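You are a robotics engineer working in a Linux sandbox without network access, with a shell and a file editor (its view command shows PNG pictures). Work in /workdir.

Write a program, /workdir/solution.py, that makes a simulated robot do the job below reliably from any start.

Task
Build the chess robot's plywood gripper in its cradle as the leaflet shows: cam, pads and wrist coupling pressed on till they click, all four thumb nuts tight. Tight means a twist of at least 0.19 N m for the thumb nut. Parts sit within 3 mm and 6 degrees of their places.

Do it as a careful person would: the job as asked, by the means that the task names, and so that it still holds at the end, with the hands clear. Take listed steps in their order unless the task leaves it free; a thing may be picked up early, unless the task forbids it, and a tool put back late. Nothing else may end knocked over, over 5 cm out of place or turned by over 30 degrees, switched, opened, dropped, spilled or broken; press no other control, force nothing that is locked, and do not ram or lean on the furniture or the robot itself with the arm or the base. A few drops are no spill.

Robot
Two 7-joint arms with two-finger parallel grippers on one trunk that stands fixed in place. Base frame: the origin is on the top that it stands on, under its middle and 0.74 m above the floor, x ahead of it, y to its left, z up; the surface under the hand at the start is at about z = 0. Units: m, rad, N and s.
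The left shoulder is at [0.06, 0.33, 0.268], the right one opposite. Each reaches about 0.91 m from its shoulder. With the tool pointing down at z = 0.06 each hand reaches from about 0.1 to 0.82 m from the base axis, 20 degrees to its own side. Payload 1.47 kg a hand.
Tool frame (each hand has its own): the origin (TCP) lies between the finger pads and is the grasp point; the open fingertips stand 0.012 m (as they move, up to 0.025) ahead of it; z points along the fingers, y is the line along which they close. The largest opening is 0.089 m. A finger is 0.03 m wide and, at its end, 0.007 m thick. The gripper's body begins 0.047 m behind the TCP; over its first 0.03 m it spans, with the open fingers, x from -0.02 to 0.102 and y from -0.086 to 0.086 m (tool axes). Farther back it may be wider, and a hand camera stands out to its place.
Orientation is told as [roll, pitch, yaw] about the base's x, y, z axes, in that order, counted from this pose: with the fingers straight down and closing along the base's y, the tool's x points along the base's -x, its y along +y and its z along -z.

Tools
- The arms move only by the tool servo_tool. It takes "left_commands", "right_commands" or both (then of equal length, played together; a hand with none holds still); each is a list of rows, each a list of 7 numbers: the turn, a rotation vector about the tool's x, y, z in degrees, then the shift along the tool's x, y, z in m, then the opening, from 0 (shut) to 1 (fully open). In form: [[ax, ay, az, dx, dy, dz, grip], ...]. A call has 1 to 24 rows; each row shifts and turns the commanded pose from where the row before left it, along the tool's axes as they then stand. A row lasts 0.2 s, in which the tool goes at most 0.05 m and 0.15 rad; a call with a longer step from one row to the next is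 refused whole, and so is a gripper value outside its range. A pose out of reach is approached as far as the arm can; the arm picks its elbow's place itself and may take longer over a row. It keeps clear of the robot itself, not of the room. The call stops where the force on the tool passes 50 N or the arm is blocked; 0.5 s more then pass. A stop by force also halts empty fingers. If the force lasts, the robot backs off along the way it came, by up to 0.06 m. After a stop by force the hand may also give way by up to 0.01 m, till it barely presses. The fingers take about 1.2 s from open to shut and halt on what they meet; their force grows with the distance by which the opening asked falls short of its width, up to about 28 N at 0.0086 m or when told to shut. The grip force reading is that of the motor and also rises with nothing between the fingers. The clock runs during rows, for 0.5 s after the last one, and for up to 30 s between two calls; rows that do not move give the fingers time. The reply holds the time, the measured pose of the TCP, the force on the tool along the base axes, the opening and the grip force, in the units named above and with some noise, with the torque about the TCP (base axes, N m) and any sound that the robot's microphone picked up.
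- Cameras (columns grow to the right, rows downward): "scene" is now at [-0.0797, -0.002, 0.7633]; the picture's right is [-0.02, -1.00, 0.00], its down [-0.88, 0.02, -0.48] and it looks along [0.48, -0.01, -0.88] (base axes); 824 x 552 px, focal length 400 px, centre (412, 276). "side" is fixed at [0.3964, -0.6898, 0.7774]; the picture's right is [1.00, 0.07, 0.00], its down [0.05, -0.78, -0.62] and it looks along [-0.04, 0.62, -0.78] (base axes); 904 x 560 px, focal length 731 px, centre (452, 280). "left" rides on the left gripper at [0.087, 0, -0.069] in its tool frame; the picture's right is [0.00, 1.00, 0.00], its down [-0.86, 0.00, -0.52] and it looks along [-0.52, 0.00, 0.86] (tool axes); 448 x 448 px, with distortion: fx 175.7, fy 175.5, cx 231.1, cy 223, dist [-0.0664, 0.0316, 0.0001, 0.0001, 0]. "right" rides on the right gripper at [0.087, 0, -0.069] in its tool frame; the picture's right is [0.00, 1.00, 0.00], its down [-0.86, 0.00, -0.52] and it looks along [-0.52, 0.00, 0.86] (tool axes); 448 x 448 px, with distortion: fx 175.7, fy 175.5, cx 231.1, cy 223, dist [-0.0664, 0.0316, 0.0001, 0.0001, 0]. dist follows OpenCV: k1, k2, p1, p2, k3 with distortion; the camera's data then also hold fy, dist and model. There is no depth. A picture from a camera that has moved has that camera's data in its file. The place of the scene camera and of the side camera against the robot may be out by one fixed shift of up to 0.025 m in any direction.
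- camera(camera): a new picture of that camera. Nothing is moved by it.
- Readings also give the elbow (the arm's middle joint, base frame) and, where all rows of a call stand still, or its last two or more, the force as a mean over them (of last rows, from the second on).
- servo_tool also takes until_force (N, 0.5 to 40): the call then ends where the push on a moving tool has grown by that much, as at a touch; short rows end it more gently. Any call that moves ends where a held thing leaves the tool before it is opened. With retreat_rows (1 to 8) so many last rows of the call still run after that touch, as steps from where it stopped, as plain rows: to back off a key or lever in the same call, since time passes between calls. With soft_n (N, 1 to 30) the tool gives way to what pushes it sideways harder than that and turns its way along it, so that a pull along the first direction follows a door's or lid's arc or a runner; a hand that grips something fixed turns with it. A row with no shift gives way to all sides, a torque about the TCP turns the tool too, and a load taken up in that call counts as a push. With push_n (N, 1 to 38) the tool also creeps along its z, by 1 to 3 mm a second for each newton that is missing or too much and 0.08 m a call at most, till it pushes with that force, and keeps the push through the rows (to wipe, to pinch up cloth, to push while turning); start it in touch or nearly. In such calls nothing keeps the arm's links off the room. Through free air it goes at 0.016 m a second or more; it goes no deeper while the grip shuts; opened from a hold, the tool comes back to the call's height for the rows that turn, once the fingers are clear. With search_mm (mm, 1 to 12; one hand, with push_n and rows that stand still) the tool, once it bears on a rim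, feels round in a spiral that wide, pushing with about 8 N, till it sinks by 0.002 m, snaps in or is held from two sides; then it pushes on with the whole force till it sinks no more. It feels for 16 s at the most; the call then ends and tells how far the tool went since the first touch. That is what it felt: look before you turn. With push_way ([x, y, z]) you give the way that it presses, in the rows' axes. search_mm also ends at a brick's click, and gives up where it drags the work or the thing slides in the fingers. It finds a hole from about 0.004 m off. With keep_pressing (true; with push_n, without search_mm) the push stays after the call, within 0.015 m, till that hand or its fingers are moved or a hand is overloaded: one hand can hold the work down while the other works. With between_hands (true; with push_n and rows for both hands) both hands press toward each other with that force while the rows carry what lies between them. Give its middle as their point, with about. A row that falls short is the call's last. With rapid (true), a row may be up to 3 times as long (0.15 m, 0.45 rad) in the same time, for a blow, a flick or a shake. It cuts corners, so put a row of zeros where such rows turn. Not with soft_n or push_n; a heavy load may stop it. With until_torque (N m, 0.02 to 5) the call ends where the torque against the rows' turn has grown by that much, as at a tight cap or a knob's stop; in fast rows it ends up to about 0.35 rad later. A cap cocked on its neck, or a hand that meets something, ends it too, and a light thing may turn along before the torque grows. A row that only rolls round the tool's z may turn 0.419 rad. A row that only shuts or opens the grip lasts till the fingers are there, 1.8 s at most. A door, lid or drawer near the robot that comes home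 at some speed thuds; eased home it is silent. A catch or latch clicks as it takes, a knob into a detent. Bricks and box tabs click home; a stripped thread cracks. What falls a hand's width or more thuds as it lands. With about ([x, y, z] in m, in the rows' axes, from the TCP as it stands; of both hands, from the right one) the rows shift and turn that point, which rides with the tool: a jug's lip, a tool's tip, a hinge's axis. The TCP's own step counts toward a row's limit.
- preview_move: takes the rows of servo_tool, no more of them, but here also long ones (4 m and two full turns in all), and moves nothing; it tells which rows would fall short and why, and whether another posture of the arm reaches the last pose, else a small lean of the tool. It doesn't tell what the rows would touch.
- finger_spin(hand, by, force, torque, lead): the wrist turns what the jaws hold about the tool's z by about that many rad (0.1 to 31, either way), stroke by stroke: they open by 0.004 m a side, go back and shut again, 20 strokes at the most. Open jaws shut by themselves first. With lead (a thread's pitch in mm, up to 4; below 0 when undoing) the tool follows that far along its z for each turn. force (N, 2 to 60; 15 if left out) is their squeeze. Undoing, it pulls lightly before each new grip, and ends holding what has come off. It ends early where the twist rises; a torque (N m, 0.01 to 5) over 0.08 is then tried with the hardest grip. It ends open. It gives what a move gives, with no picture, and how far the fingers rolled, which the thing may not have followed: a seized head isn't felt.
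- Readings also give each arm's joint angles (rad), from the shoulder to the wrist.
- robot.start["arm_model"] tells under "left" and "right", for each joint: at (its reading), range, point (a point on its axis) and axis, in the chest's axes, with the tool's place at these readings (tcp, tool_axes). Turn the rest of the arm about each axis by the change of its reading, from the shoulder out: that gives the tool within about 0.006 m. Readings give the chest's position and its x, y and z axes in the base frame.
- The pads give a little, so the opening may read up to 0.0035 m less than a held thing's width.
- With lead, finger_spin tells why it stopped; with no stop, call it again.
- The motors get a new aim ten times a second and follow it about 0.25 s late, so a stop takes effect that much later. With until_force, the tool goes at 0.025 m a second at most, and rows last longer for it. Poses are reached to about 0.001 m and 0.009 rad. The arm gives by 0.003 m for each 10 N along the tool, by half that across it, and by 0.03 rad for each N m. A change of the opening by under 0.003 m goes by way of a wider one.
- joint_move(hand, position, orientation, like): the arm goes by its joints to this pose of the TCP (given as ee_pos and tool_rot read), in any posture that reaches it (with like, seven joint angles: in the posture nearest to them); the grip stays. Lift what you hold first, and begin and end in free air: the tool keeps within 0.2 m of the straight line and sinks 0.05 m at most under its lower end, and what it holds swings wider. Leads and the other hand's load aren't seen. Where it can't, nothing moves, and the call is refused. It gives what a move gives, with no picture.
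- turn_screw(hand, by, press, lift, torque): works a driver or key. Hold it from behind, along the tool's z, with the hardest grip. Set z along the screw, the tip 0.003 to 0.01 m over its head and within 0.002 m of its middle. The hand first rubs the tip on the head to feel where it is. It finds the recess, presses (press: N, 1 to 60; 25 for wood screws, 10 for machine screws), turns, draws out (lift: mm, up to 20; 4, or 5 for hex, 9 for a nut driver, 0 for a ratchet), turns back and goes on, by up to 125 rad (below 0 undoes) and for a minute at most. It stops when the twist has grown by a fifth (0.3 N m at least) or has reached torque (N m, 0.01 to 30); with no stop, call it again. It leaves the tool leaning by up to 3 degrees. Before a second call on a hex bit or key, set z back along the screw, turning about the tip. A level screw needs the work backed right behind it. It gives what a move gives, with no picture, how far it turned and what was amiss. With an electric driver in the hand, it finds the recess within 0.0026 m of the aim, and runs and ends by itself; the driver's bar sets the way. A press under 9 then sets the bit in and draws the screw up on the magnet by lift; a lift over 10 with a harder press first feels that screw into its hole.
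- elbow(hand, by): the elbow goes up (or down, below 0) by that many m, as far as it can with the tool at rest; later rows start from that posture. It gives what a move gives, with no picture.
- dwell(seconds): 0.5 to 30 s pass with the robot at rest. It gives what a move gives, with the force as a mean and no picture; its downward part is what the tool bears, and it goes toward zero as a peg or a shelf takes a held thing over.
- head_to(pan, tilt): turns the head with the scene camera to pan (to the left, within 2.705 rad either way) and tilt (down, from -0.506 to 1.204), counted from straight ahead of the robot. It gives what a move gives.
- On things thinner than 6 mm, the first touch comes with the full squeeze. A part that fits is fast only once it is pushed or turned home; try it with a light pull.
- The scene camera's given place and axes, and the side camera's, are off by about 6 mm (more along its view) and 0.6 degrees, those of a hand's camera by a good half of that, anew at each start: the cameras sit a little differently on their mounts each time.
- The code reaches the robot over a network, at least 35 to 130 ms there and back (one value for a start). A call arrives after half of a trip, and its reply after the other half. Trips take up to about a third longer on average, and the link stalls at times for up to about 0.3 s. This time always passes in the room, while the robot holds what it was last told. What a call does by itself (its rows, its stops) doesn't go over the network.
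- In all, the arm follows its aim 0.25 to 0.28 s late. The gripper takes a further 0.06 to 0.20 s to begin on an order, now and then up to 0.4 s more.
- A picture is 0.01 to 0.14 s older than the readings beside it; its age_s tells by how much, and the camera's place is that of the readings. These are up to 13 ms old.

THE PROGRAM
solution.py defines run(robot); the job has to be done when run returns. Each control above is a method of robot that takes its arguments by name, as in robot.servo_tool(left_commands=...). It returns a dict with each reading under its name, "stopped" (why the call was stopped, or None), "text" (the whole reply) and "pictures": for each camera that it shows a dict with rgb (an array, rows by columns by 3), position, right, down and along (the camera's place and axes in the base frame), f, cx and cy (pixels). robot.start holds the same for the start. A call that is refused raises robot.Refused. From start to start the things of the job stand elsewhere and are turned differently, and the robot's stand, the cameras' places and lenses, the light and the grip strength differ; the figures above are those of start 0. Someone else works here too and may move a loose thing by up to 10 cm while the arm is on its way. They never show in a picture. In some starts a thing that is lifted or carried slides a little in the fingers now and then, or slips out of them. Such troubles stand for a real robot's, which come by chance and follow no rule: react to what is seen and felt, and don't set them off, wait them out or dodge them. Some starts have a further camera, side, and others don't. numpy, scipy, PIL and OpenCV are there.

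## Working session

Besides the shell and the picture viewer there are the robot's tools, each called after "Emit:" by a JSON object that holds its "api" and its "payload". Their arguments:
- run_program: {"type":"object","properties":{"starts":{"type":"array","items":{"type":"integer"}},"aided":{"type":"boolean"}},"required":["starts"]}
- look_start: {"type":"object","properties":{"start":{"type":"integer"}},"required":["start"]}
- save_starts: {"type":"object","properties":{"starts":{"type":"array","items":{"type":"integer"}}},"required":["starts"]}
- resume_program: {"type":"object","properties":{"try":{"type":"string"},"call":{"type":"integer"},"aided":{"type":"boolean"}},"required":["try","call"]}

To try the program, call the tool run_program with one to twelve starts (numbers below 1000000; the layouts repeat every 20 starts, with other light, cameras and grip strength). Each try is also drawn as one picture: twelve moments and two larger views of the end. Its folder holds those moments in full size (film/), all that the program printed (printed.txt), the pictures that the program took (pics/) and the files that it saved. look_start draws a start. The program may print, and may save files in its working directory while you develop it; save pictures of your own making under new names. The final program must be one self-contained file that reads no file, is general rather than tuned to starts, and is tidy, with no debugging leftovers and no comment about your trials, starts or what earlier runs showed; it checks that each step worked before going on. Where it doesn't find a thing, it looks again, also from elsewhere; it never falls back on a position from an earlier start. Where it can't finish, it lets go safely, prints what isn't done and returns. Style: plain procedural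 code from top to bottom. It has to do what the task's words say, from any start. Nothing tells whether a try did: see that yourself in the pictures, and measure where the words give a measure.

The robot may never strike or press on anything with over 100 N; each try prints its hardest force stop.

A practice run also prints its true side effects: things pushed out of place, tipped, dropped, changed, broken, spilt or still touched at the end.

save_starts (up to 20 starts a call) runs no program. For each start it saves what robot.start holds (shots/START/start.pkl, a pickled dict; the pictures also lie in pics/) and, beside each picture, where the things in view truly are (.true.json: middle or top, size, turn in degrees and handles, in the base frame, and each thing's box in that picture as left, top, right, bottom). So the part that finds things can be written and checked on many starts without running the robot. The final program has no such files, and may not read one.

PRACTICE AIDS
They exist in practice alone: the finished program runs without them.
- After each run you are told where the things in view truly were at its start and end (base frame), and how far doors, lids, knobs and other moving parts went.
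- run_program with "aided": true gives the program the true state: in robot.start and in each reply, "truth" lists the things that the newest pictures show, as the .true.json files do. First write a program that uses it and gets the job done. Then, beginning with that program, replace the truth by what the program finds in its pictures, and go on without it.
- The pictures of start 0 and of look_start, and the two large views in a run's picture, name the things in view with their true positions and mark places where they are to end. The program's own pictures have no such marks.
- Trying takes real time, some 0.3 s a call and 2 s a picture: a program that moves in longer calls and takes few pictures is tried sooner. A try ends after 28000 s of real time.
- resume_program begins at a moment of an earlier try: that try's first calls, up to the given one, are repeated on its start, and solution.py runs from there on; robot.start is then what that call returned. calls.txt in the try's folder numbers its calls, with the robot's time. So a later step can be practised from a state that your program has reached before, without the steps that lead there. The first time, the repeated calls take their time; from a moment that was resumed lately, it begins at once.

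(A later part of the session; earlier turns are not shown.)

Emit:
{"api": "run_program", "payload": {"starts": [76,74,73,61,62,65,66,100,107,108,109,112], "aided": true}}

```text
start 76: the program ran to its end; ended at 1865 s after 1129 calls; force stops 0; side effects: none; picture: runs/034_start76/film.png
truly, at the start (base frame, m): servo motor middle [0.552, 0.32, 0.01], turned 84.0 degrees; pivot bush middle [0.349, 0.319, 0.019], turned 172.0 degrees; plywood finger middle [0.188, 0.227, 0.021], turned -129.0 degrees; collar middle [0.542, 0.237, 0.005], turned -112.0 degrees; pivot bush middle [0.374, 0.039, 0.033], turned 171.0 degrees; plywood finger middle [0.395, 0.106, 0.026], turned -107.0 degrees; collar middle [0.505, 0.074, 0.019], turned -51.0 degrees; spacer middle [0.254, -0.007, 0.039], turned -138.0 degrees; spacer middle [0.194, -0.223, 0.025], turned 82.0 degrees; spacer middle [0.342, -0.452, 0.039], turned -27.0 degrees; spacer middle [0.223, -0.177, 0.039], turned -104.0 degrees; cover plate middle [0.439, -0.249, 0.026], turned -90.0 degrees; oval cam middle [0.225, 0.128, 0.02], turned 109.0 degrees; grip pad middle [0.418, 0.026, 0.021], turned 63.0 degrees; grip pad middle [0.456, 0.016, 0.021], turned -27.0 degrees; thumb nut middle [0.171, -0.021, 0.007], turned -90.0 degrees
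truly, at the end (base frame, m): servo motor middle [0.451, -0.075, 0.04], turned -90.0 degrees; plywood finger middle [0.375, -0.049, 0.061], turned -90.0 degrees; collar middle [0.401, -0.05, 0.066], turned 8.0 degrees; pivot bush middle [0.401, -0.098, 0.042], turned -173.0 degrees; plywood finger middle [0.376, -0.1, 0.061], turned -90.0 degrees; collar middle [0.401, -0.099, 0.066], turned -38.0 degrees; spacer middle [0.466, -0.12, 0.047], turned -19.0 degrees; spacer middle [0.376, -0.119, 0.047], turned 143.0 degrees; spacer middle [0.466, -0.03, 0.047], turned -128.0 degrees; spacer middle [0.376, -0.029, 0.047], turned -140.0 degrees; cover plate middle [0.421, -0.075, 0.083], turned -90.0 degrees; oval cam middle [0.441, -0.075, 0.056], turned 92.0 degrees; grip pad middle [0.302, -0.052, 0.068], turned 52.0 degrees; grip pad middle [0.303, -0.098, 0.068], turned 36.0 degrees; thumb nut middle [0.466, -0.119, 0.084], turned -159.0 degrees; thumb nut middle [0.376, -0.029, 0.084], turned -53.0 degrees
The gripper is built.

start 74: the program ran to its end; ended at 1889 s after 1134 calls; force stops 0; side effects: none; picture: runs/034_start74/film.png
truly, at the start (base frame, m): servo motor middle [0.463, 0.1, 0.031], turned 173.0 degrees; pivot bush middle [0.195, 0.393, 0.033], turned -135.0 degrees; plywood finger middle [0.343, 0.413, 0.025], turned 175.0 degrees; collar middle [0.158, 0.216, 0.009], turned -64.0 degrees; pivot bush middle [0.278, 0.272, 0.033], turned 15.0 degrees; plywood finger middle [0.409, 0.219, 0.026], turned 171.0 degrees; collar middle [0.414, 0.396, 0.019], turned -102.0 degrees; spacer middle [0.252, -0.066, 0.039], turned 2.0 degrees; spacer middle [0.327, -0.265, 0.039], turned -74.0 degrees; spacer middle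 [0.431, -0.365, 0.025], turned -65.0 degrees; spacer middle [0.185, -0.034, 0.039], turned 107.0 degrees; cover plate middle [0.389, -0.149, 0.026], turned -90.0 degrees; oval cam middle [0.217, 0.145, 0.02], turned 163.0 degrees; grip pad middle [0.177, 0.258, 0.021], turned -90.0 degrees; grip pad middle [0.136, 0.168, 0.007], turned -23.0 degrees; thumb nut middle [0.194, 0.022, 0.021], turned 1.0 degrees
truly, at the end (base frame, m): servo motor middle [0.401, 0.026, 0.04], turned -91.0 degrees; pivot bush middle [0.35, 0.002, 0.042], turned 128.0 degrees; plywood finger middle [0.326, 0.053, 0.061], turned -93.0 degrees; collar middle [0.35, 0.002, 0.066], turned 38.0 degrees; pivot bush middle [0.351, 0.051, 0.042], turned 9.0 degrees; plywood finger middle [0.325, 0.002, 0.061], turned -93.0 degrees; collar middle [0.351, 0.051, 0.066], turned -147.0 degrees; spacer middle [0.327, 0.072, 0.047], turned -27.0 degrees; spacer middle [0.415, -0.02, 0.047], turned 66.0 degrees; spacer middle [0.325, -0.018, 0.047], turned -39.0 degrees; spacer middle [0.417, 0.07, 0.047], turned 6.0 degrees; cover plate middle [0.371, 0.027, 0.083], turned -91.0 degrees; oval cam middle [0.391, 0.026, 0.056], turned -91.0 degrees; grip pad middle [0.252, 0.008, 0.068], turned 168.0 degrees; grip pad middle [0.253, 0.055, 0.068], turned -70.0 degrees; thumb nut middle [0.415, -0.02, 0.084], turned -68.0 degrees
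Trying again, as the coupling has slipped out.
CRASH hape, thing["pose"], views, blockers), 2), round(max(scores), 2), views[0].get("n"))
                                                                                                                                                                          ~~~~~^^^
IndexError: list index out of range

start 73: the program ran to its end; ended at 1996 s after 1189 calls; force stops 0; side effects: none; picture: runs/034_start73/film.png
truly, at the start (base frame, m): servo motor middle [0.495, 0.339, 0.031], turned 34.0 degrees; pivot bush middle [0.3, 0.306, 0.033], turned -61.0 degrees; plywood finger middle [0.203, -0.001, 0.018], turned -172.0 degrees; collar middle [0.501, 0.153, 0.019], turned 101.0 degrees; pivot bush middle [0.305, 0.163, 0.033], turned -175.0 degrees; plywood finger middle [0.404, 0.126, 0.026], turned 149.0 degrees; collar middle [0.272, 0.393, 0.005], turned -118.0 degrees; spacer middle [0.212, -0.169, 0.025], turned 171.0 degrees; spacer middle [0.206, -0.333, 0.025], turned -135.0 degrees; spacer middle [0.355, -0.205, 0.039], turned -164.0 degrees; spacer middle [0.548, -0.3, 0.025], turned 52.0 degrees; cover plate middle [0.439, -0.199, 0.026], turned -90.0 degrees; oval cam middle [0.242, 0.214, 0.02], turned 73.0 degrees; grip pad middle [0.309, -0.104, 0.021], turned -41.0 degrees; grip pad middle [0.447, 0.355, 0.021], turned -5.0 degrees; thumb nut middle [0.17, -0.258, 0.007], turned 142.0 degrees
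truly, at the end (base frame, m): servo motor middle [0.451, -0.023, 0.04], turned -90.0 degrees; pivot bush middle [0.401, 0.001, 0.042], turned -82.0 degrees; plywood finger middle [0.377, 0.002, 0.061], turned -90.0 degrees; collar middle [0.401, 0.001, 0.066], turned 101.0 degrees; pivot bush middle [0.401, -0.048, 0.042], turned -160.0 degrees; plywood finger middle [0.375, -0.049, 0.061], turned -91.0 degrees; collar middle [0.4, -0.047, 0.066], turned -105.0 degrees; spacer middle [0.466, -0.068, 0.047], turned -54.0 degrees; spacer middle [0.376, 0.022, 0.047], turned 24.0 degrees; spacer middle [0.375, -0.068, 0.047], turned -111.0 degrees; spacer middle [0.466, 0.021, 0.047], turned 37.0 degrees; cover plate middle [0.421, -0.023, 0.083], turned -90.0 degrees; oval cam middle [0.441, -0.023, 0.056], turned 90.0 degrees; grip pad middle [0.304, 0.0, 0.068], turned 18.0 degrees; grip pad middle [0.302, -0.047, 0.068], turned -1.0 degrees; thumb nut middle [0.466, 0.022, 0.084], turned -175.0 degrees
The gripper is built.

start 61: the program ran to its end; ended at 2039 s after 1210 calls; force stops 0; side effects: none; picture: runs/034_start61/film.png
truly, at the start (base frame, m): servo motor middle [0.182, 0.216, 0.01], turned -108.0 degrees; pivot bush middle [0.513, 0.171, 0.033], turned 39.0 degrees; plywood finger middle [0.386, 0.172, 0.026], turned -90.0 degrees; collar middle [0.485, 0.38, 0.005], turned 78.0 degrees; pivot bush middle [0.36, 0.262, 0.033], turned 145.0 degrees; plywood finger middle [0.233, 0.055, 0.026], turned 88.0 degrees; collar middle [0.479, 0.115, 0.019], turned -44.0 degrees; spacer middle [0.169, -0.234, 0.025], turned 66.0 degrees; spacer middle [0.5, -0.011, 0.039], turned -166.0 degrees; spacer middle [0.248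, -0.049, 0.039], turned -85.0 degrees; spacer middle [0.255, -0.09, 0.039], turned -38.0 degrees; cover plate middle [0.451, -0.344, 0.026], turned 165.0 degrees; oval cam middle [0.545, 0.264, 0.006], turned 28.0 degrees; grip pad middle [0.441, 0.312, 0.021], turned -143.0 degrees; grip pad middle [0.343, 0.396, 0.007], turned -162.0 degrees; thumb nut middle [0.51, 0.066, 0.021], turned -109.0 degrees
truly, at the end (base frame, m): pivot bush middle [0.401, -0.048, 0.042], turned 36.0 degrees; plywood finger middle [0.376, 0.002, 0.061], turned -90.0 degrees; collar middle [0.401, 0.0, 0.066], turned -12.0 degrees; pivot bush middle [0.401, 0.0, 0.042], turned 116.0 degrees; plywood finger middle [0.376, -0.05, 0.061], turned -91.0 degrees; collar middle [0.401, -0.048, 0.066], turned -29.0 degrees; spacer middle [0.375, -0.069, 0.047], turned -144.0 degrees; spacer middle [0.376, 0.021, 0.047], turned 84.0 degrees; spacer middle [0.465, -0.069, 0.047], turned -41.0 degrees; spacer middle [0.466, 0.021, 0.047], turned -68.0 degrees; cover plate middle [0.42, -0.024, 0.083], turned 90.0 degrees; oval cam middle [0.441, -0.024, 0.056], turned -91.0 degrees; grip pad middle [0.303, 0.0, 0.068], turned -175.0 degrees; grip pad middle [0.303, -0.047, 0.068], turned 171.0 degrees; thumb nut middle [0.465, -0.07, 0.084], turned -85.0 degrees; thumb nut middle [0.376, 0.021, 0.084], turned 165.0 degrees
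Trying again, as the servo has slipped out.
Trying again, as the cam has slipped out.
Trying again, as the bush has slipped out.
The gripper is built.

start 62: the program ran to its end; ended at 2509 s after 1559 calls; force stops 0; side effects: none; picture: runs/034_start62/film.png
truly, at the start (base frame, m): servo motor middle [0.485, 0.387, 0.017], turned -55.0 degrees; pivot bush middle [0.501, 0.291, 0.033], turned 51.0 degrees; plywood finger middle [0.21, 0.164, 0.024], turned -92.0 degrees; collar middle [0.182, -0.009, 0.005], turned -41.0 degrees; pivot bush middle [0.31, 0.369, 0.019], turned 152.0 degrees; plywood finger middle [0.386, 0.1, 0.026], turned -90.0 degrees; collar middle [0.207, 0.068, 0.009], turned -91.0 degrees; spacer middle [0.292, -0.371, 0.039], turned -54.0 degrees; spacer middle [0.268, 0.085, 0.039], turned -36.0 degrees; spacer middle [0.343, -0.426, 0.024], turned -7.0 degrees; spacer middle [0.183, -0.252, 0.025], turned -145.0 degrees; cover plate middle [0.439, -0.199, 0.026], turned -90.0 degrees; oval cam middle [0.21, 0.325, 0.013], turned -3.0 degrees; grip pad middle [0.191, 0.256, 0.007], turned -34.0 degrees; grip pad middle [0.232, -0.053, 0.021], turned 110.0 degrees; thumb nut middle [0.187, -0.362, 0.007], turned -155.0 degrees
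truly, at the end (base frame, m): servo motor middle [0.451, -0.024, 0.04], turned -91.0 degrees; pivot bush middle [0.401, -0.048, 0.042], turned 81.0 degrees; plywood finger middle [0.377, 0.002, 0.061], turned -91.0 degrees; collar middle [0.401, 0.0, 0.066], turned -28.0 degrees; pivot bush middle [0.401, 0.0, 0.042], turned 142.0 degrees; plywood finger middle [0.376, -0.049, 0.061], turned -91.0 degrees; collar middle [0.401, -0.048, 0.066], turned 22.0 degrees; spacer middle [0.376, 0.022, 0.047], turned -84.0 degrees; spacer middle [0.466, 0.021, 0.047], turned -51.0 degrees; spacer middle [0.375, -0.068, 0.047], turned -173.0 degrees; spacer middle [0.466, -0.069, 0.047], turned 139.0 degrees; cover plate middle [0.421, -0.023, 0.083], turned -90.0 degrees; oval cam middle [0.441, -0.024, 0.056], turned -91.0 degrees; grip pad middle [0.304, 0.001, 0.068], turned 141.0 degrees; grip pad middle [0.303, -0.047, 0.068], turned 79.0 degrees; thumb nut middle [0.376, -0.068, 0.084], turned 145.0 degrees
Trying again, as the bush is not where it was seen.
Trying again, as the left finger has slipped out.
The gripper is built, but its fingers may not be straight.

start 65: the program ran to its end; ended at 2430 s after 1498 calls; force stops 0; side effects: none; picture: runs/034_start65/film.png
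truly, at the start (base frame, m): servo motor middle [0.202, 0.13, 0.024], turned 71.0 degrees; pivot bush middle [0.301, 0.307, 0.033], turned -147.0 degrees; plywood finger middle [0.367, 0.137, 0.026], turned 160.0 degrees; collar middle [0.466, 0.157, 0.019], turned -112.0 degrees; pivot bush middle [0.421, 0.272, 0.033], turned 66.0 degrees; plywood finger middle [0.201, -0.13, 0.012], turned 2.0 degrees; collar middle [0.209, 0.0, 0.009], turned -74.0 degrees; spacer middle [0.516, 0.038, 0.039], turned -34.0 degrees; spacer middle [0.509, -0.325, 0.039], turned 124.0 degrees; spacer middle [0.508, -0.383, 0.039], turned 69.0 degrees; spacer middle [0.196, -0.305, 0.006], turned 88.0 degrees; cover plate middle [0.411, -0.191, 0.026], turned 97.0 degrees; oval cam middle [0.481, 0.253, 0.02], turned -62.0 degrees; grip pad middle [0.233, 0.069, 0.021], turned -85.0 degrees; grip pad middle [0.239, 0.259, 0.021], turned 132.0 degrees; thumb nut middle [0.388, -0.297, 0.021], turned 113.0 degrees
truly, at the end (base frame, m): servo motor middle [0.451, -0.025, 0.04], turned -90.0 degrees; pivot bush middle [0.4, -0.049, 0.042], turned -143.0 degrees; plywood finger middle [0.375, 0.001, 0.061], turned -90.0 degrees; collar middle [0.401, 0.0, 0.066], turned -172.0 degrees; pivot bush middle [0.401, 0.0, 0.042], turned 36.0 degrees; plywood finger middle [0.375, -0.05, 0.061], turned -91.0 degrees; spacer middle [0.376, 0.021, 0.047], turned -92.0 degrees; spacer middle [0.465, -0.069, 0.047], turned 158.0 degrees; spacer middle [0.465, 0.02, 0.047], turned 85.0 degrees; spacer middle [0.375, -0.069, 0.047], turned -114.0 degrees; cover plate middle [0.42, -0.024, 0.083], turned 90.0 degrees; oval cam middle [0.441, -0.025, 0.056], turned -90.0 degrees; grip pad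 middle [0.302, -0.001, 0.068], turned -116.0 degrees; grip pad middle [0.302, -0.047, 0.068], turned 80.0 degrees; thumb nut middle [0.375, -0.069, 0.084], turned 72.0 degrees; thumb nut middle [0.376, 0.021, 0.084], turned -108.0 degrees
Looking from elsewhere, as the right hand does not get there.
Trying again, as the bush has slipped out.
Trying again, as the fingers met something on their way down.
Trying again, as the fingers met something on their way down.
Trying again, as the nut has slipped out.
Trying again, as the nut is not where it was seen.
The gripper is built.

start 66: the program ran to its end; ended at 1904 s after 1143 calls; force stops 0; side effects: none; picture: runs/034_start66/film.png
truly, at the start (base frame, m): servo motor middle [0.484, 0.34, 0.017], turned -170.0 degrees; pivot bush middle [0.253, 0.13, 0.033], turned -136.0 degrees; plywood finger middle [0.264, 0.19, 0.026], turned -98.0 degrees; collar middle [0.54, 0.311, 0.005], turned -174.0 degrees; pivot bush middle [0.277, 0.275, 0.033], turned 66.0 degrees; plywood finger middle [0.555, 0.224, 0.021], turned 120.0 degrees; collar middle [0.237, 0.257, 0.019], turned 46.0 degrees; spacer middle [0.545, -0.379, 0.025], turned 76.0 degrees; spacer middle [0.314, -0.193, 0.039], turned 103.0 degrees; spacer middle [0.186, -0.013, 0.025], turned 127.0 degrees; spacer middle [0.275, -0.16, 0.039], turned 166.0 degrees; cover plate middle [0.439, -0.249, 0.026], turned -90.0 degrees; oval cam middle [0.385, 0.206, 0.02], turned -132.0 degrees; grip pad middle [0.171, -0.07, 0.007], turned 104.0 degrees; grip pad middle [0.284, -0.023, 0.021], turned 66.0 degrees; thumb nut middle [0.498, -0.363, 0.021], turned -138.0 degrees
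truly, at the end (base frame, m): servo motor middle [0.45, -0.074, 0.04], turned -90.0 degrees; pivot bush middle [0.4, -0.098, 0.042], turned -114.0 degrees; plywood finger middle [0.375, -0.049, 0.061], turned -90.0 degrees; pivot bush middle [0.4, -0.05, 0.042], turned 53.0 degrees; plywood finger middle [0.375, -0.099, 0.061], turned -91.0 degrees; collar middle [0.4, -0.098, 0.066], turned 81.0 degrees; spacer middle [0.465, -0.029, 0.047], turned -54.0 degrees; spacer middle [0.376, -0.029, 0.047], turned 96.0 degrees; spacer middle [0.465, -0.119, 0.047], turned -99.0 degrees; spacer middle [0.375, -0.119, 0.047], turned 171.0 degrees; cover plate middle [0.42, -0.074, 0.083], turned 0.0 degrees; oval cam middle [0.44, -0.074, 0.056], turned -91.0 degrees; grip pad middle [0.302, -0.097, 0.068], turned 112.0 degrees; grip pad middle [0.302, -0.05, 0.068], turned -105.0 degrees; thumb nut middle [0.465, -0.119, 0.084], turned 145.0 degrees; thumb nut middle [0.375, -0.119, 0.084], turned -36.0 degrees
Trying again, as the bush is not where it was seen.
Trying again, as the collar is not where it was seen.
The gripper is built.

start 100: the program ran to its end; ended at 1997 s after 1145 calls; force stops 0; side effects: none; picture: runs/034_start100/film.png
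truly, at the start (base frame, m): servo motor middle [0.177, 0.181, 0.017], turned -5.0 degrees; pivot bush middle [0.325, 0.248, 0.033], turned 126.0 degrees; plywood finger middle [0.289, 0.14, 0.026], turned 160.0 degrees; collar middle [0.253, -0.046, 0.019], turned -85.0 degrees; pivot bush middle [0.455, 0.165, 0.033], turned -146.0 degrees; plywood finger middle [0.243, 0.318, 0.026], turned -174.0 degrees; collar middle [0.379, 0.325, 0.019], turned 1.0 degrees; spacer middle [0.516, -0.103, 0.039], turned 42.0 degrees; spacer middle [0.196, -0.26, 0.006], turned -96.0 degrees; spacer middle [0.334, -0.295, 0.039], turned 91.0 degrees; spacer middle [0.204, -0.084, 0.025], turned -119.0 degrees; cover plate middle [0.416, -0.181, 0.026], turned -179.0 degrees; oval cam middle [0.39, 0.254, 0.02], turned -80.0 degrees; grip pad middle [0.448, 0.072, 0.021], turned -114.0 degrees; grip pad middle [0.321, -0.117, 0.021], turned 136.0 degrees; thumb nut middle [0.474, -0.379, 0.021], turned -131.0 degrees
truly, at the end (base frame, m): servo motor middle [0.539, 0.119, 0.048], turned -73.0 degrees; pivot bush middle [0.481, 0.066, 0.048], turned 50.0 degrees; plywood finger middle [0.445, 0.105, 0.065], turned -67.0 degrees; collar middle [0.469, 0.113, 0.07], turned -130.0 degrees; pivot bush middle [0.468, 0.112, 0.046], turned -156.0 degrees; plywood finger middle [0.458, 0.06, 0.067], turned -78.0 degrees; collar middle [0.482, 0.067, 0.072], turned 74.0 degrees; spacer middle [0.438, 0.125, 0.051], turned 23.0 degrees; spacer middle [0.462, 0.039, 0.055], turned 96.0 degrees; spacer middle [0.549, 0.063, 0.052], turned -133.0 degrees; spacer middle [0.525, 0.15, 0.048], turned 129.0 degrees; cover plate middle [0.495, 0.096, 0.087], turned -164.0 degrees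; oval cam middle [0.529, 0.116, 0.064], turned -72.0 degrees; grip pad middle [0.386, 0.046, 0.076], turned -56.0 degrees; grip pad middle [0.378, 0.076, 0.075], turned 168.0 degrees; thumb nut middle [0.55, 0.065, 0.089], turned -123.0 degrees
Trying again, as the servo has slipped out.
Trying again, as the bush has slipped out.
Trying again, as the collar has slipped out.
Trying again, as the spacer has slipped out.
Trying again, as the nut has slipped out.
Trying again, as the nut has slipped out.
Trying again, as the fingers met something on their way down.
Trying again, as no grip on the nut has room.
Trying again, as the nut has slipped out.
Trying again, as no grip on the nut has room.
Trying again, as no grip on the nut has room.
Trying again, as no grip on the nut has room.
Trying again, as no grip on the nut has room.
Trying again, as no grip on the nut has room.
Stopped, as the nut could not be fitted.  Not done: nut, nut, coupling.

start 107: the program ran to its end; ended at 2142 s after 1113 calls; force stops 0; side effects: none; picture: runs/034_start107/film.png
truly, at the start (base frame, m): servo motor middle [0.542, 0.232, 0.017], turned 19.0 degrees; pivot bush middle [0.291, 0.349, 0.033], turned -74.0 degrees; plywood finger middle [0.407, 0.183, 0.026], turned -101.0 degrees; collar middle [0.469, 0.324, 0.019], turned -109.0 degrees; pivot bush middle [0.446, 0.254, 0.033], turned -69.0 degrees; plywood finger middle [0.386, 0.1, 0.026], turned -90.0 degrees; collar middle [0.472, 0.398, 0.005], turned 39.0 degrees; spacer middle [0.376, -0.419, 0.025], turned 28.0 degrees; spacer middle [0.187, -0.126, 0.025], turned -99.0 degrees; spacer middle [0.171, -0.233, 0.025], turned 36.0 degrees; spacer middle [0.282, -0.043, 0.039], turned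 -166.0 degrees; cover plate middle [0.445, -0.224, 0.026], turned -170.0 degrees; oval cam middle [0.222, 0.295, 0.02], turned 125.0 degrees; grip pad middle [0.19, 0.231, 0.007], turned 113.0 degrees; grip pad middle [0.34, -0.095, 0.021], turned -93.0 degrees; thumb nut middle [0.333, -0.175, 0.021], turned 72.0 degrees
truly, at the end (base frame, m): servo motor middle [0.452, -0.023, 0.04], turned -90.0 degrees; pivot bush middle [0.401, -0.048, 0.042], turned 51.0 degrees; plywood finger middle [0.377, -0.002, 0.061], turned -81.0 degrees; collar middle [0.372, 0.156, 0.019], turned 165.0 degrees; pivot bush middle [0.402, 0.0, 0.042], turned -87.0 degrees; plywood finger middle [0.377, -0.05, 0.061], turned -90.0 degrees; collar middle [0.402, 0.0, 0.066], turned 48.0 degrees; spacer middle [0.376, -0.419, 0.025], turned 28.0 degrees; spacer middle [0.187, -0.126, 0.025], turned -99.0 degrees; spacer middle [0.171, -0.233, 0.025], turned 36.0 degrees; spacer middle [0.282, -0.043, 0.039], turned -166.0 degrees; cover plate middle [0.445, -0.224, 0.026], turned -170.0 degrees; oval cam middle [0.442, -0.023, 0.056], turned 90.0 degrees; grip pad middle [0.19, 0.231, 0.007], turned 113.0 degrees; grip pad middle [0.334, 0.254, 0.021], turned -6.0 degrees; thumb nut middle [0.333, -0.175, 0.021], turned 72.0 degrees
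Trying again, as the cam has slipped out.
Trying again, as the collar has slipped out.
Trying again, as the collar does not go on.
Trying again, as the collar does not go on.
Trying again, as the collar does not go on.
Trying again, as the collar does not go on.
Trying again, as the collar does not go on.
Trying again, as the collar does not go on.
Trying again, as the collar does not go on.
Trying again, as the collar does not go on.
Stopped, as the collar could not be fitted.  Not done: collar, collar, pad, pad, spacer, spacer, spacer, spacer, cover, nut, nut, nut, nut, coupling.

start 108: the program ran to its end; ended at 3683 s after 2339 calls; force stops 0; side effects: none; picture: runs/034_start108/film.png
truly, at the start (base frame, m): servo motor middle [0.505, 0.397, 0.017], turned -57.0 degrees; pivot bush middle [0.359, 0.407, 0.019], turned 155.0 degrees; plywood finger middle [0.263, 0.207, 0.026], turned -61.0 degrees; collar middle [0.46, 0.119, 0.019], turned -18.0 degrees; pivot bush middle [0.422, 0.345, 0.033], turned 42.0 degrees; plywood finger middle [0.165, -0.1, 0.012], turned -5.0 degrees; collar middle [0.235, 0.327, 0.019], turned 134.0 degrees; spacer middle [0.233, -0.041, 0.039], turned -25.0 degrees; spacer middle [0.397, -0.359, 0.039], turned -150.0 degrees; spacer middle [0.26, -0.35, 0.039], turned 82.0 degrees; spacer middle [0.312, -0.106, 0.039], turned -103.0 degrees; cover plate middle [0.439, -0.199, 0.026], turned -90.0 degrees; oval cam middle [0.343, 0.09, 0.02], turned 153.0 degrees; grip pad middle [0.517, 0.264, 0.021], turned -138.0 degrees; grip pad middle [0.21, 0.097, 0.008], turned -70.0 degrees; thumb nut middle [0.315, -0.157, 0.021], turned 59.0 degrees
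truly, at the end (base frame, m): servo motor middle [0.465, -0.014, 0.049], turned -83.0 degrees; pivot bush middle [0.419, -0.044, 0.047], turned -88.0 degrees; plywood finger middle [0.331, -0.347, 0.022], turned 60.0 degrees; collar middle [0.4, -0.018, 0.032], turned -2.0 degrees; pivot bush middle [0.413, 0.003, 0.049], turned 40.0 degrees; plywood finger middle [0.392, -0.048, 0.065], turned -88.0 degrees; collar middle [0.222, 0.038, 0.019], turned -109.0 degrees; spacer middle [0.475, 0.032, 0.06], turned -7.0 degrees; spacer middle [0.391, -0.319, 0.039], turned 104.0 degrees; spacer middle [0.456, -0.303, 0.039], turned -168.0 degrees; spacer middle [0.298, -0.245, 0.02], turned 14.0 degrees; cover plate middle [0.439, -0.199, 0.026], turned -90.0 degrees; oval cam middle [0.454, -0.017, 0.064], turned 97.0 degrees; grip pad middle [0.268, -0.309, 0.022], turned -168.0 degrees; grip pad middle [0.319, -0.047, 0.055], turned -69.0 degrees; thumb nut middle [0.315, -0.157, 0.021], turned 59.0 degrees
Trying again, as the bush has slipped out.
Trying again, as the bush has slipped out.
Trying again, as the pad has slipped out.
Trying again, as the pad does not click this way up.
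Trying again, as the left hand does not get there.
Trying again, as the spacer has slipped out.
Trying again, as the spacer has turned in the fingers.
Trying again, as the spacer does not go on.
Trying again, as the spacer does not go on.
Trying again, as the spacer does not go on.
Trying again, as the pad has slipped out.
CRASH s('/workdir/dev/STOP') or os.stat('log.txt').st_mtime>float(open('/workdir/dev/DEADLINE').read()): raise SystemError('dev stop')
                                                                                                                       ^^^^^^^^^^^^^^^^^^^^^^^^^^^^^
SystemError: dev stop

start 109: the program ran to its end; ended at 803 s after 481 calls; force stops 0; side effects: none; picture: runs/034_start109/film.png
truly, at the start (base frame, m): servo motor middle [0.252, 0.246, 0.031], turned 160.0 degrees; pivot bush middle [0.383, 0.248, 0.033], turned 28.0 degrees; plywood finger middle [0.386, 0.173, 0.026], turned -90.0 degrees; collar middle [0.333, 0.258, 0.019], turned 158.0 degrees; pivot bush middle [0.42, 0.382, 0.019], turned 12.0 degrees; plywood finger middle [0.386, 0.1, 0.026], turned -90.0 degrees; collar middle [0.266, 0.389, 0.005], turned -57.0 degrees; spacer middle [0.33, -0.302, 0.039], turned -70.0 degrees; spacer middle [0.242, -0.4, 0.039], turned -88.0 degrees; spacer middle [0.504, -0.106, 0.039], turned 114.0 degrees; spacer middle [0.271, -0.403, 0.02], turned 4.0 degrees; cover plate middle [0.445, -0.221, 0.026], turned 81.0 degrees; oval cam middle [0.216, 0.297, 0.018], turned -103.0 degrees; grip pad middle [0.498, 0.272, 0.021], turned -84.0 degrees; grip pad middle [0.359, 0.337, 0.021], turned -157.0 degrees; thumb nut middle [0.273, -0.239, 0.021], turned -23.0 degrees
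truly, at the end (base frame, m): servo motor middle [0.451, -0.023, 0.04], turned -90.0 degrees; pivot bush middle [0.401, 0.001, 0.042], turned 4.0 degrees; plywood finger middle [0.376, 0.004, 0.061], turned -94.0 degrees; collar middle [0.366, 0.002, 0.066], turned 92.0 degrees; pivot bush middle [0.401, -0.047, 0.042], turned 37.0 degrees; plywood finger middle [0.376, -0.049, 0.061], turned -90.0 degrees; collar middle [0.401, 0.001, 0.066], turned -81.0 degrees; spacer middle [0.33, -0.302, 0.039], turned -70.0 degrees; spacer middle [0.242, -0.4, 0.039], turned -88.0 degrees; spacer middle [0.504, -0.106, 0.039], turned 114.0 degrees; spacer middle [0.271, -0.403, 0.02], turned 4.0 degrees; cover plate middle [0.445, -0.221, 0.026], turned 81.0 degrees; oval cam middle [0.441, -0.023, 0.056], turned -90.0 degrees; grip pad middle [0.498, 0.272, 0.021], turned -84.0 degrees; grip pad middle [0.359, 0.337, 0.021], turned -157.0 degrees; thumb nut middle [0.273, -0.239, 0.021], turned -23.0 degrees
Trying again, as the collar has slipped out.
Trying again, as no grip on the collar has room.
Trying again, as no grip on the collar has room.
Trying again, as no grip on the collar has room.
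Trying again, as no grip on the collar has room.
Trying again, as no grip on the collar has room.
Trying again, as no grip on the collar has room.
Trying again, as no grip on the collar has room.
Trying again, as no grip on the collar has room.
Trying again, as no grip on the collar has room.
Stopped, as the collar could not be fitted.  Not done: collar, pad, pad, spacer, spacer, spacer, spacer, cover, nut, nut, nut, nut, coupling.

start 112: the program ran to its end; ended at 682 s after 422 calls; force stops 0; side effects: none; picture: runs/034_start112/film.png
truly, at the start (base frame, m): servo motor middle [0.274, -0.002, 0.031], turned -137.0 degrees; pivot bush middle [0.355, 0.301, 0.033], turned 32.0 degrees; plywood finger middle [0.559, 0.295, 0.02], turned 141.0 degrees; collar middle [0.328, 0.046, 0.019], turned -31.0 degrees; pivot bush middle [0.502, 0.113, 0.033], turned -13.0 degrees; plywood finger middle [0.181, -0.103, 0.012], turned -7.0 degrees; collar middle [0.329, -0.025, 0.019], turned 75.0 degrees; spacer middle [0.209, 0.131, 0.025], turned -135.0 degrees; spacer middle [0.292, -0.119, 0.039], turned -4.0 degrees; spacer middle [0.298, -0.166, 0.039], turned -1.0 degrees; spacer middle [0.31, -0.358, 0.039], turned -32.0 degrees; cover plate middle [0.439, -0.199, 0.026], turned -90.0 degrees; oval cam middle [0.2, 0.22, 0.006], turned 163.0 degrees; grip pad middle [0.164, 0.061, 0.007], turned -17.0 degrees; grip pad middle [0.456, 0.314, 0.021], turned -11.0 degrees; thumb nut middle [0.179, -0.356, 0.007], turned -135.0 degrees
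truly, at the end (base frame, m): servo motor middle [0.451, -0.023, 0.04], turned -90.0 degrees; pivot bush middle [0.355, 0.301, 0.033], turned 32.0 degrees; plywood finger middle [0.559, 0.295, 0.02], turned 141.0 degrees; collar middle [0.373, 0.176, 0.019], turned -47.0 degrees; pivot bush middle [0.502, 0.113, 0.033], turned -13.0 degrees; plywood finger middle [0.181, -0.103, 0.012], turned -7.0 degrees; collar middle [0.372, 0.236, 0.019], turned 75.0 degrees; spacer middle [0.209, 0.131, 0.025], turned -135.0 degrees; spacer middle [0.292, -0.119, 0.039], turned -4.0 degrees; spacer middle [0.298, -0.166, 0.039], turned -1.0 degrees; spacer middle [0.31, -0.358, 0.039], turned -32.0 degrees; cover plate middle [0.439, -0.199, 0.026], turned -90.0 degrees; oval cam middle [0.416, -0.028, 0.041], turned -108.0 degrees; grip pad middle [0.164, 0.061, 0.007], turned -17.0 degrees; grip pad middle [0.456, 0.314, 0.021], turned -11.0 degrees; thumb nut middle [0.179, -0.356, 0.007], turned -135.0 degrees
Trying again, as the cam has slipped out.
Trying again, as no grip on the cam has room.
Trying again, as no grip on the cam has room.
Trying again, as no grip on the cam has room.
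Trying again, as no grip on the cam has room.
Trying again, as no grip on the cam has room.
Trying again, as no grip on the cam has room.
Trying again, as no grip on the cam has room.
Trying again, as no grip on the cam has room.
Stopped, as the cam could not be fitted.  Not done: cam, bush, bush, left finger, right finger, collar, collar, pad, pad, spacer, spacer, spacer, spacer, cover, nut, nut, nut, nut, coupling.
```

```bash
cd /workdir/dev; cat lg.sh; tail -32 ../runs/034_start74/log.txt | cut -c1-260
```

```text
#!/bin/bash
# lg.sh dir from_time to_time
awk -v a=${2:-0} -v b=${3:-99999} '$1>=a && $1<=b' /workdir/runs/$1/log.txt | grep -v " found \| push " | sed -e 's/\["stopped in row . (.* hand): the force on the tool changed by as much.*$/[touch]/' -e "s/'the .* tool went since the first touch: /went /" -e "s/'stopped in row . (.* hand): it sank and bears again, or is held from two sides'/sank/" -e 's/  */ /g' -e 's/\[ /[/g' -e 's/-0\. /0 /g' -e 's/ 0\. / 0 /g' | cut -c1-${4:-170}
1889.2  213 look round coupling [ 0.4336 -0.0596  0.03  ] []
1889.2  213 Traceback (most recent call last):
  File "solution.py", line 2140, in run
    try: _run(robot)
         ~~~~^^^^^^^
  File "solution.py", line 2079, in run
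    assemble()
    ~~~~~~~~^^
  File "solution.py", line 2150, in assemble
    _assemble()
    ~~~~~~~~~^^
  File "solution.py", line 2050, in assemble
    work_on(step, mishaps[step])
    ~~~~~~~^^^^^^^^^^^^^^^^^^^^^
  File "solution.py", line 2155, in work_on
    _w2(step,mishaps)
    ~~~^^^^^^^^^^^^^^
  File "solution.py", line 2137, in work_on
    _work_on(step,mishaps)
    ~~~~~~~~^^^^^^^^^^^^^^
  File "solution.py", line 2009, in work_on
    look_round(moved[0])
    ~~~~~~~~~~^^^^^^^^^^
  File "solution.py", line 1311, in look_round
    thing.update(sure=refit(thing, views, FREE, drops), close=True, moved=False)
                      ~~~~~^^^^^^^^^^^^^^^^^^^^^^^^^^^
  File "solution.py", line 1325, in refit
    LOG("refit", thing["kind"], pp(inverse(thing["pose"]) @ poses[np.argmax(scores)]), round(agreement(shape, thing["pose"], views, blockers), 2), round(max(scores), 2), views[0].get("n"))
                                                                                                                                                                          ~~~~~^^^
IndexError: list index out of range

1889.2  213 END 239
```

```bash
cd /workdir/dev; for s in 100 107 108 109 112; do echo == $s; grep -E "DROP|LANDED|PRINT|search assembly" ../runs/034_start$s/log.txt | cut -c1-230; done
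```

```text
== 100
 252.9   50 DROP servo False [473.  -39.3 164.8   0.    0.2  -0.2]
 254.2   50 LANDED [('servo motor', [474.0, -54.0, 42.0], -96.0, 35)]
 254.2   50 PRINT Trying again, as the servo has slipped out.
 480.4   71 DROP bush False [388.2 -53.4 157.7   0.1  -0.2 -14.9]
 481.6   71 LANDED [('pivot bush', [395.0, -82.0, 32.0], 13.0, 90), ('pivot bush', [455.0, 165.0, 33.0], -146.0, 0)]
 481.6   71 PRINT Trying again, as the bush has slipped out.
 781.7   94 DROP collar False [454.  -12.  172.9   0.1   0.   30. ]
 782.9   94 LANDED [('collar', [400.0, 0.0, 66.0], -145.0, 0), ('collar', [454.0, -12.0, 66.0], 50.0, 3)]
 782.9   94 PRINT Trying again, as the collar has slipped out.
1047.3  129 DROP spacer False [ 369.   -59.4  137.1   -0.2   -0.1 -120. ]
1048.6  129 LANDED [('spacer', [516.0, -103.0, 39.0], 42.0, 0), ('spacer', [196.0, -260.0, 6.0], -96.0, 90), ('spacer', [334.0, -295.0, 39.0], 91.0, 0), ('spacer', [344.0, -86.0, 20.0], -8.0, 90)]
1048.6  129 PRINT Trying again, as the spacer has slipped out.
1454.6  157 DROP nut False [371.6  12.7 172.6   0.3   0.1 -29.9]
1456.1  157 LANDED [('thumb nut', [474.0, -379.0, 21.0], -131.0, 0)]
1456.1  157 PRINT Trying again, as the nut has slipped out.
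1780.9  176 DROP nut False [462.4  18.3 171.5   0.1  -0.1 -29.8]
1781.9  176 LANDED [('thumb nut', [465.0, -70.0, 84.0], -140.0, 0)]
1781.9  176 PRINT Trying again, as the nut has slipped out.
1824.6  193 PRINT Trying again, as the fingers met something on their way down.
1852.7  296 PRINT Trying again, as no grip on the nut has room.
1900.8  313 PRINT Trying again, as the nut has slipped out.
1965.4  345 PRINT Trying again, as no grip on the nut has room.
1965.4  352 PRINT Trying again, as no grip on the nut has room.
1965.4  357 PRINT Trying again, as no grip on the nut has room.
1965.4  362 PRINT Trying again, as no grip on the nut has room.
1965.4  366 PRINT Trying again, as no grip on the nut has room.
1965.4  366 PRINT Stopped, as the nut could not be fitted.  Not done: nut, nut, coupling.
== 107
 395.3   66 DROP cam False [416.6   9.3 173.1   0.1  -0.2   0. ]
 396.5   66 LANDED [('oval cam', [439.0, 83.0, 28.0], 120.0, 90)]
 396.5   66 PRINT Trying again, as the cam has slipped out.
 812.5  117 DROP collar True [402.1  -0.3  72.5  -0.1  -0.   14.9]
 813.5  117 LANDED [('collar', [469.0, 324.0, 19.0], -109.0, 0), ('collar', [401.0, 1.0, 66.0], 58.0, 0)]
 813.5  117 PRINT Trying again, as the collar has slipped out.
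 951.5  147 PRINT Trying again, as the collar does not go on.
1122.5  160 PRINT Trying again, as the collar does not go on.
1291.4  173 PRINT Trying again, as the collar does not go on.
1464.7  188 PRINT Trying again, as the collar does not go on.
1635.1  203 PRINT Trying again, as the collar does not go on.
1801.4  218 PRINT Trying again, as the collar does not go on.
1964.1  230 PRINT Trying again, as the collar does not go on.
2128.4  242 PRINT Trying again, as the collar does not go on.
2128.4  242 PRINT Stopped, as the collar could not be fitted.  Not done: collar, collar, pad, pad, spacer, spacer, spacer, spacer, cover, nut, nut, nut, nut, coupling.
== 108
 340.1   79 DROP bush True [401.2  -1.6  72.7   0.    0.   -0.2]
 341.3   79 LANDED [('pivot bush', [359.0, 407.0, 19.0], 155.0, 0), ('pivot bush', [401.0, -1.0, 42.0], 62.0, 0)]
 341.3   79 PRINT Trying again, as the bush has slipped out.
 425.4   84 DROP bush False [364.    8.5 158.5   0.1   0.   15.2]
 426.6   84 LANDED [('pivot bush', [342.0, 24.0, 23.0], -97.0, 90), ('pivot bush', [400.0, -1.0, 42.0], 52.0, 0)]
 426.6   84 PRINT Trying again, as the bush has slipped out.
 741.1  109 DROP pad False [457.1 -58.7 173.1   0.    0.2 -44.7]
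 743.0  109 LANDED [('grip pad', [456.0, -59.0, 30.0], -143.0, 0), ('grip pad', [210.0, 97.0, 8.0], -70.0, 90)]
 743.0  109 PRINT Trying again, as the pad has slipped out.
1014.8  152 PRINT Trying again, as the pad does not click this way up.
1017.9  152 PRINT Trying again, as the left hand does not get there.
1584.2  217 DROP spacer True [466.1  19.9  95.3   0.2   0.  -30.1]
1585.6  217 LANDED [('spacer', [459.0, 22.0, 112.0], -42.0, 18), ('spacer', [397.0, -359.0, 39.0], -150.0, 0), ('spacer', [260.0, -350.0, 39.0], 82.0, 0), ('spacer', [371.0, 174.0, 39.0], -111.0, 0)]
1585.6  217 PRINT Trying again, as the spacer has slipped out.
1688.5  224 PRINT Trying again, as the spacer has turned in the fingers.
1981.9  251 PRINT Trying again, as the spacer does not go on.
2371.9  315 PRINT Trying again, as the spacer does not go on.
2763.8  423 PRINT Trying again, as the spacer does not go on.
3087.6  538 PRINT Trying again, as the pad has slipped out.
== 109
 627.0   99 DROP collar False [371.3  14.5 173.3  -0.1  -0.1 -45.2]
 628.1   99 LANDED [('collar', [365.0, 2.0, 66.0], 92.0, 0), ('collar', [372.0, 177.0, 19.0], -14.0, 180)]
 628.1   99 PRINT Trying again, as the collar has slipped out.
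 744.7  125 PRINT Trying again, as no grip on the collar has room.
 771.6  131 PRINT Trying again, as no grip on the collar has room.
 771.6  135 PRINT Trying again, as no grip on the collar has room.
 771.6  139 PRINT Trying again, as no grip on the collar has room.
 771.6  143 PRINT Trying again, as no grip on the collar has room.
 771.6  148 PRINT Trying again, as no grip on the collar has room.
 771.6  153 PRINT Trying again, as no grip on the collar has room.
 771.6  159 PRINT Trying again, as no grip on the collar has room.
 771.6  164 PRINT Trying again, as no grip on the collar has room.
 771.6  164 PRINT Stopped, as the collar could not be fitted.  Not done: collar, pad, pad, spacer, spacer, spacer, spacer, cover, nut, nut, nut, nut, coupling.
== 112
 505.1   73 DROP cam True [439.9 -24.5  60.3   0.1   0.3 179.9]
 506.3   73 LANDED [('oval cam', [416.0, -28.0, 41.0], -108.0, 44)]
 506.3   73 PRINT Trying again, as the cam has slipped out.
 563.9   77 search assembly [72, 73, 74, 75, 76]
 621.8  115 PRINT Trying again, as no grip on the cam has room.
 650.8  132 PRINT Trying again, as no grip on the cam has room.
 650.8  144 PRINT Trying again, as no grip on the cam has room.
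 650.8  158 PRINT Trying again, as no grip on the cam has room.
 650.8  170 PRINT Trying again, as no grip on the cam has room.
 650.8  177 PRINT Trying again, as no grip on the cam has room.
 650.8  187 PRINT Trying again, as no grip on the cam has room.
 650.8  198 PRINT Trying again, as no grip on the cam has room.
 650.8  198 PRINT Stopped, as the cam could not be fitted.  Not done: cam, bush, bush, left finger, right finger, collar, collar, pad, pad, spacer, spacer, spacer, spacer, cover, nut, nut, nut, nut, coupling.
```

```bash
cd /workdir/dev; ./lg.sh 034_start74 1790 1890 220 | tail -40
```

```text
1825.5 197 gripped 0.0252 26.7 [-1. -2. 0.9] []
1828.9 197 ! ['stopped in row 14 (right hand): the torque grew by the amount asked']
1828.9 197 ran 4.96 -0.15 []
1829.7 197 pull 0.26 [] 0.0252 [-0.7 -1.3 -0.2]
1836.5 197 gripped 0.0254 26.9 [0.5 -1.4 0.3] []
1837.3 197 ! ['stopped in row 2 (right hand): the torque grew by the amount asked']
1837.3 197 ran 0.03 -0.19 []
1838.0 197 pull 0.29 [] 0.026 [1.6 -0.8 -0.5]
1838.8 197 pull 0.15 [] 0.0252 [-0.3 -0.5 0.2]
1839.6 197 pull 0.25 [] 0.026 [0.9 -4.1 0.6]
1840.3 197 pull 0.21 [] 0.0249 [-0.7 -1.8 -0.8]
1841.2 197 pull 0.25 [] 0.0259 [-0.8 -1.1 -0.5]
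1842.0 197 pull 0.42 [] 0.0258 [-0.2 -0.8 0.2]
1842.7 197 pull 0.16 [] 0.0258 [-0.8 3.4 -0.8]
1845.3 197 refit nut [-0.2 0.2 0 0 0 0 ] 0.73 0.82 145
1845.3 197 truth [('thumb nut', [415.0, -20.0, 84.0], -68.0, 0)] [('plywood finger', [326.0, 53.0, 61.0], -93.0, 0), ('plywood finger', [325.0, 2.0, 61.0], -93.0, 0), ('grip pad', [252.0, 8.0, 68.0], 168.0, 0), ('grip pa
1845.3 197 ==== step 20 coupling round 41 calls 1115
1845.3 211 resettle coupling left part [222. -338.9 14. 0 0 0.1] z [0 0 1.] to [0 0 1.] tool [221.6 -337.2 41.5 134.3 -102.9 18.9] in tool [-5.8 0 26.9 -134.3 103. -18.9] place [322.4 227.1 41.9 42.5 -158.9 6. ] drop 0.0
1878.2 211 refit coupling [-0.5 0.2 0 0. 0 0.1] 0.65 0.77 146
1884.3 211 closed 0.035 0.036000000000000004 [-0.1 -0.4 -0.3 0.1 0.1 0 ]
1889.2 211 ! ['heard: thud', 'stopped (left hand): the held thing left the tool']
1889.2 211 PRINT Trying again, as the coupling has slipped out.
1889.2 211 ==== step 20 coupling round 42 calls 1134
1889.2 213 look round coupling [0.4336 -0.0596 0.03 ] []
1889.2 213 Traceback (most recent call last):
1889.2 213 END 239
```

View /workdir/runs/034_start74/film.png

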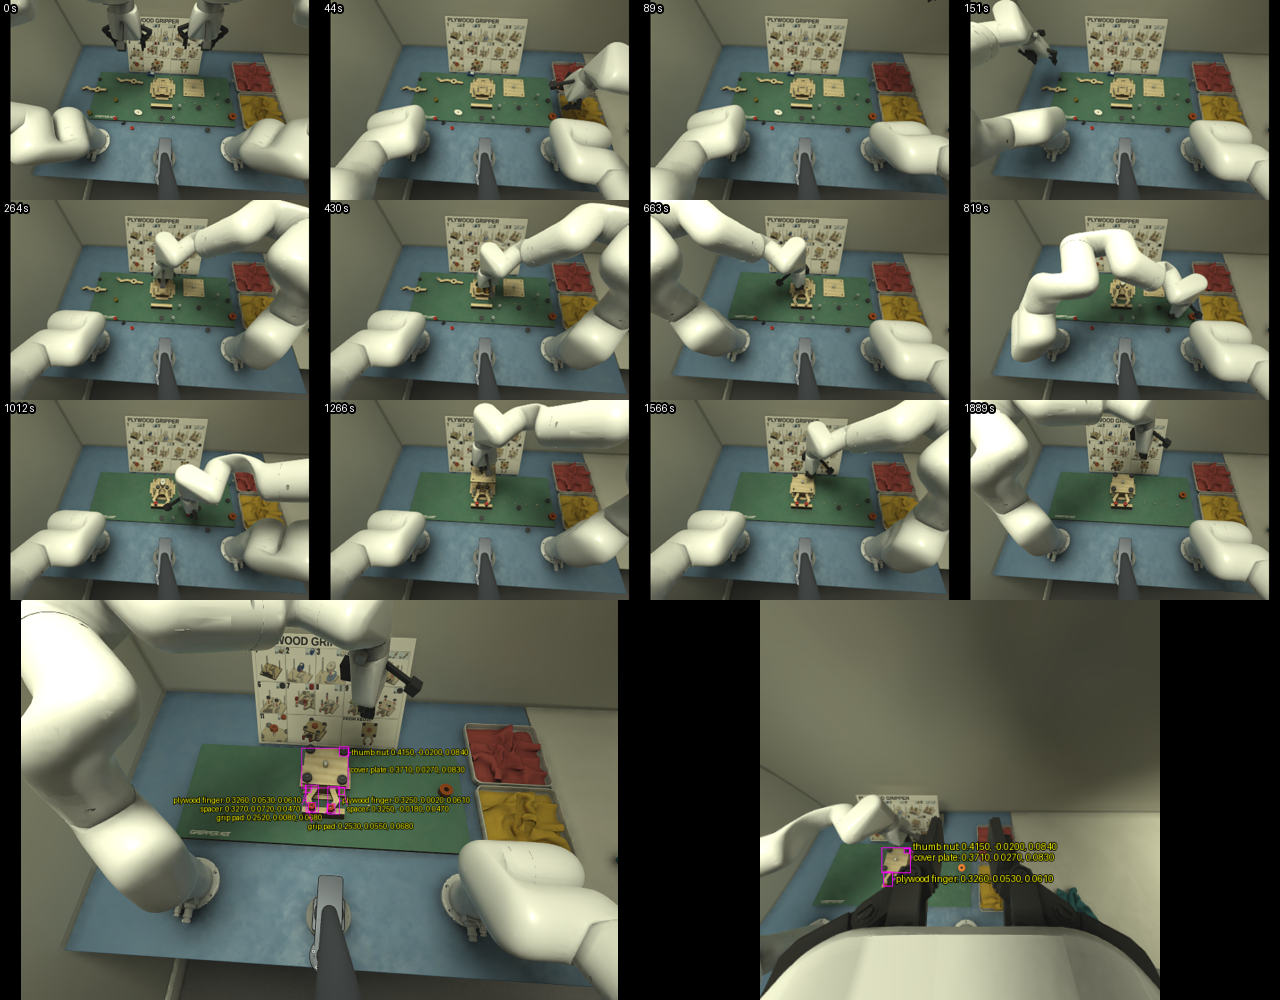

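```bash
cd /workdir/runs; for d in 027_* 029_* 032_* 034_*; do grep -E "closed|left the tool|slipped out|look round|DROP" $d/log.txt | awk -v d=$d '/closed/{c=$1} /DROP/{drop=1} /slipped out/{if(!drop){printf "%s t=%s after %.1f s: %s %s", d,$1,$1-c,$8,$9; w=1}; drop=0} /look round/{if(w){print "  at",$(5),$(6),$(7),$(8),$(9); w=0}}'; done
```

```text
027_start27 t=710.5 after 1.4 s: left finger  at left finger left [0.4058 0.1834
027_start28 t=1172.2 after 1.3 s: spacer has  at spacer right [ 0.3938 -0.3072
029_start43 t=468.5 after 2.0 s: left finger  at left finger [0.1688 0.1134 0.03
029_start49 t=2956.2 after 0.9 s: coupling has  at coupling [ 0.2099 -0.1811 0.03
032_start53 t=1210.2 after 7.0 s: collar has  at collar [0.4335 0.0407 0.03 ]
032_start59 t=347.1 after 2.9 s: bush has  at bush [0.3173 0.3666 0.03 ]
034_start100 t=1900.8 after 2.9 s: nut has  at nut [0.4689 0.0249 0.101 ]
034_start108 t=3087.6 after 52.5 s: pad has  at pad [ 0.3047 -0.0558 0.071
034_start61 t=604.2 after 5.4 s: servo has  at servo [ 0.3374 -0.1594 0.03
034_start61 t=665.1 after 3.8 s: cam has  at cam [0.2762 0.1149 0.03 ]
034_start61 t=756.4 after 2.8 s: bush has  at bush [0.513 0.1701 0.03 ]
034_start62 t=568.0 after 5.2 s: left finger  at left finger [ 0.2951 -0.2224
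034_start65 t=454.7 after 1.6 s: bush has  at bush [0.2996 0.3065 0.03 ]
034_start65 t=1564.9 after 6.2 s: nut has  at nut [ 0.4309 -0.1767 0.03
034_start74 t=1889.2 after 4.9 s: coupling has  at coupling [ 0.4336 -0.0596 0.03
```

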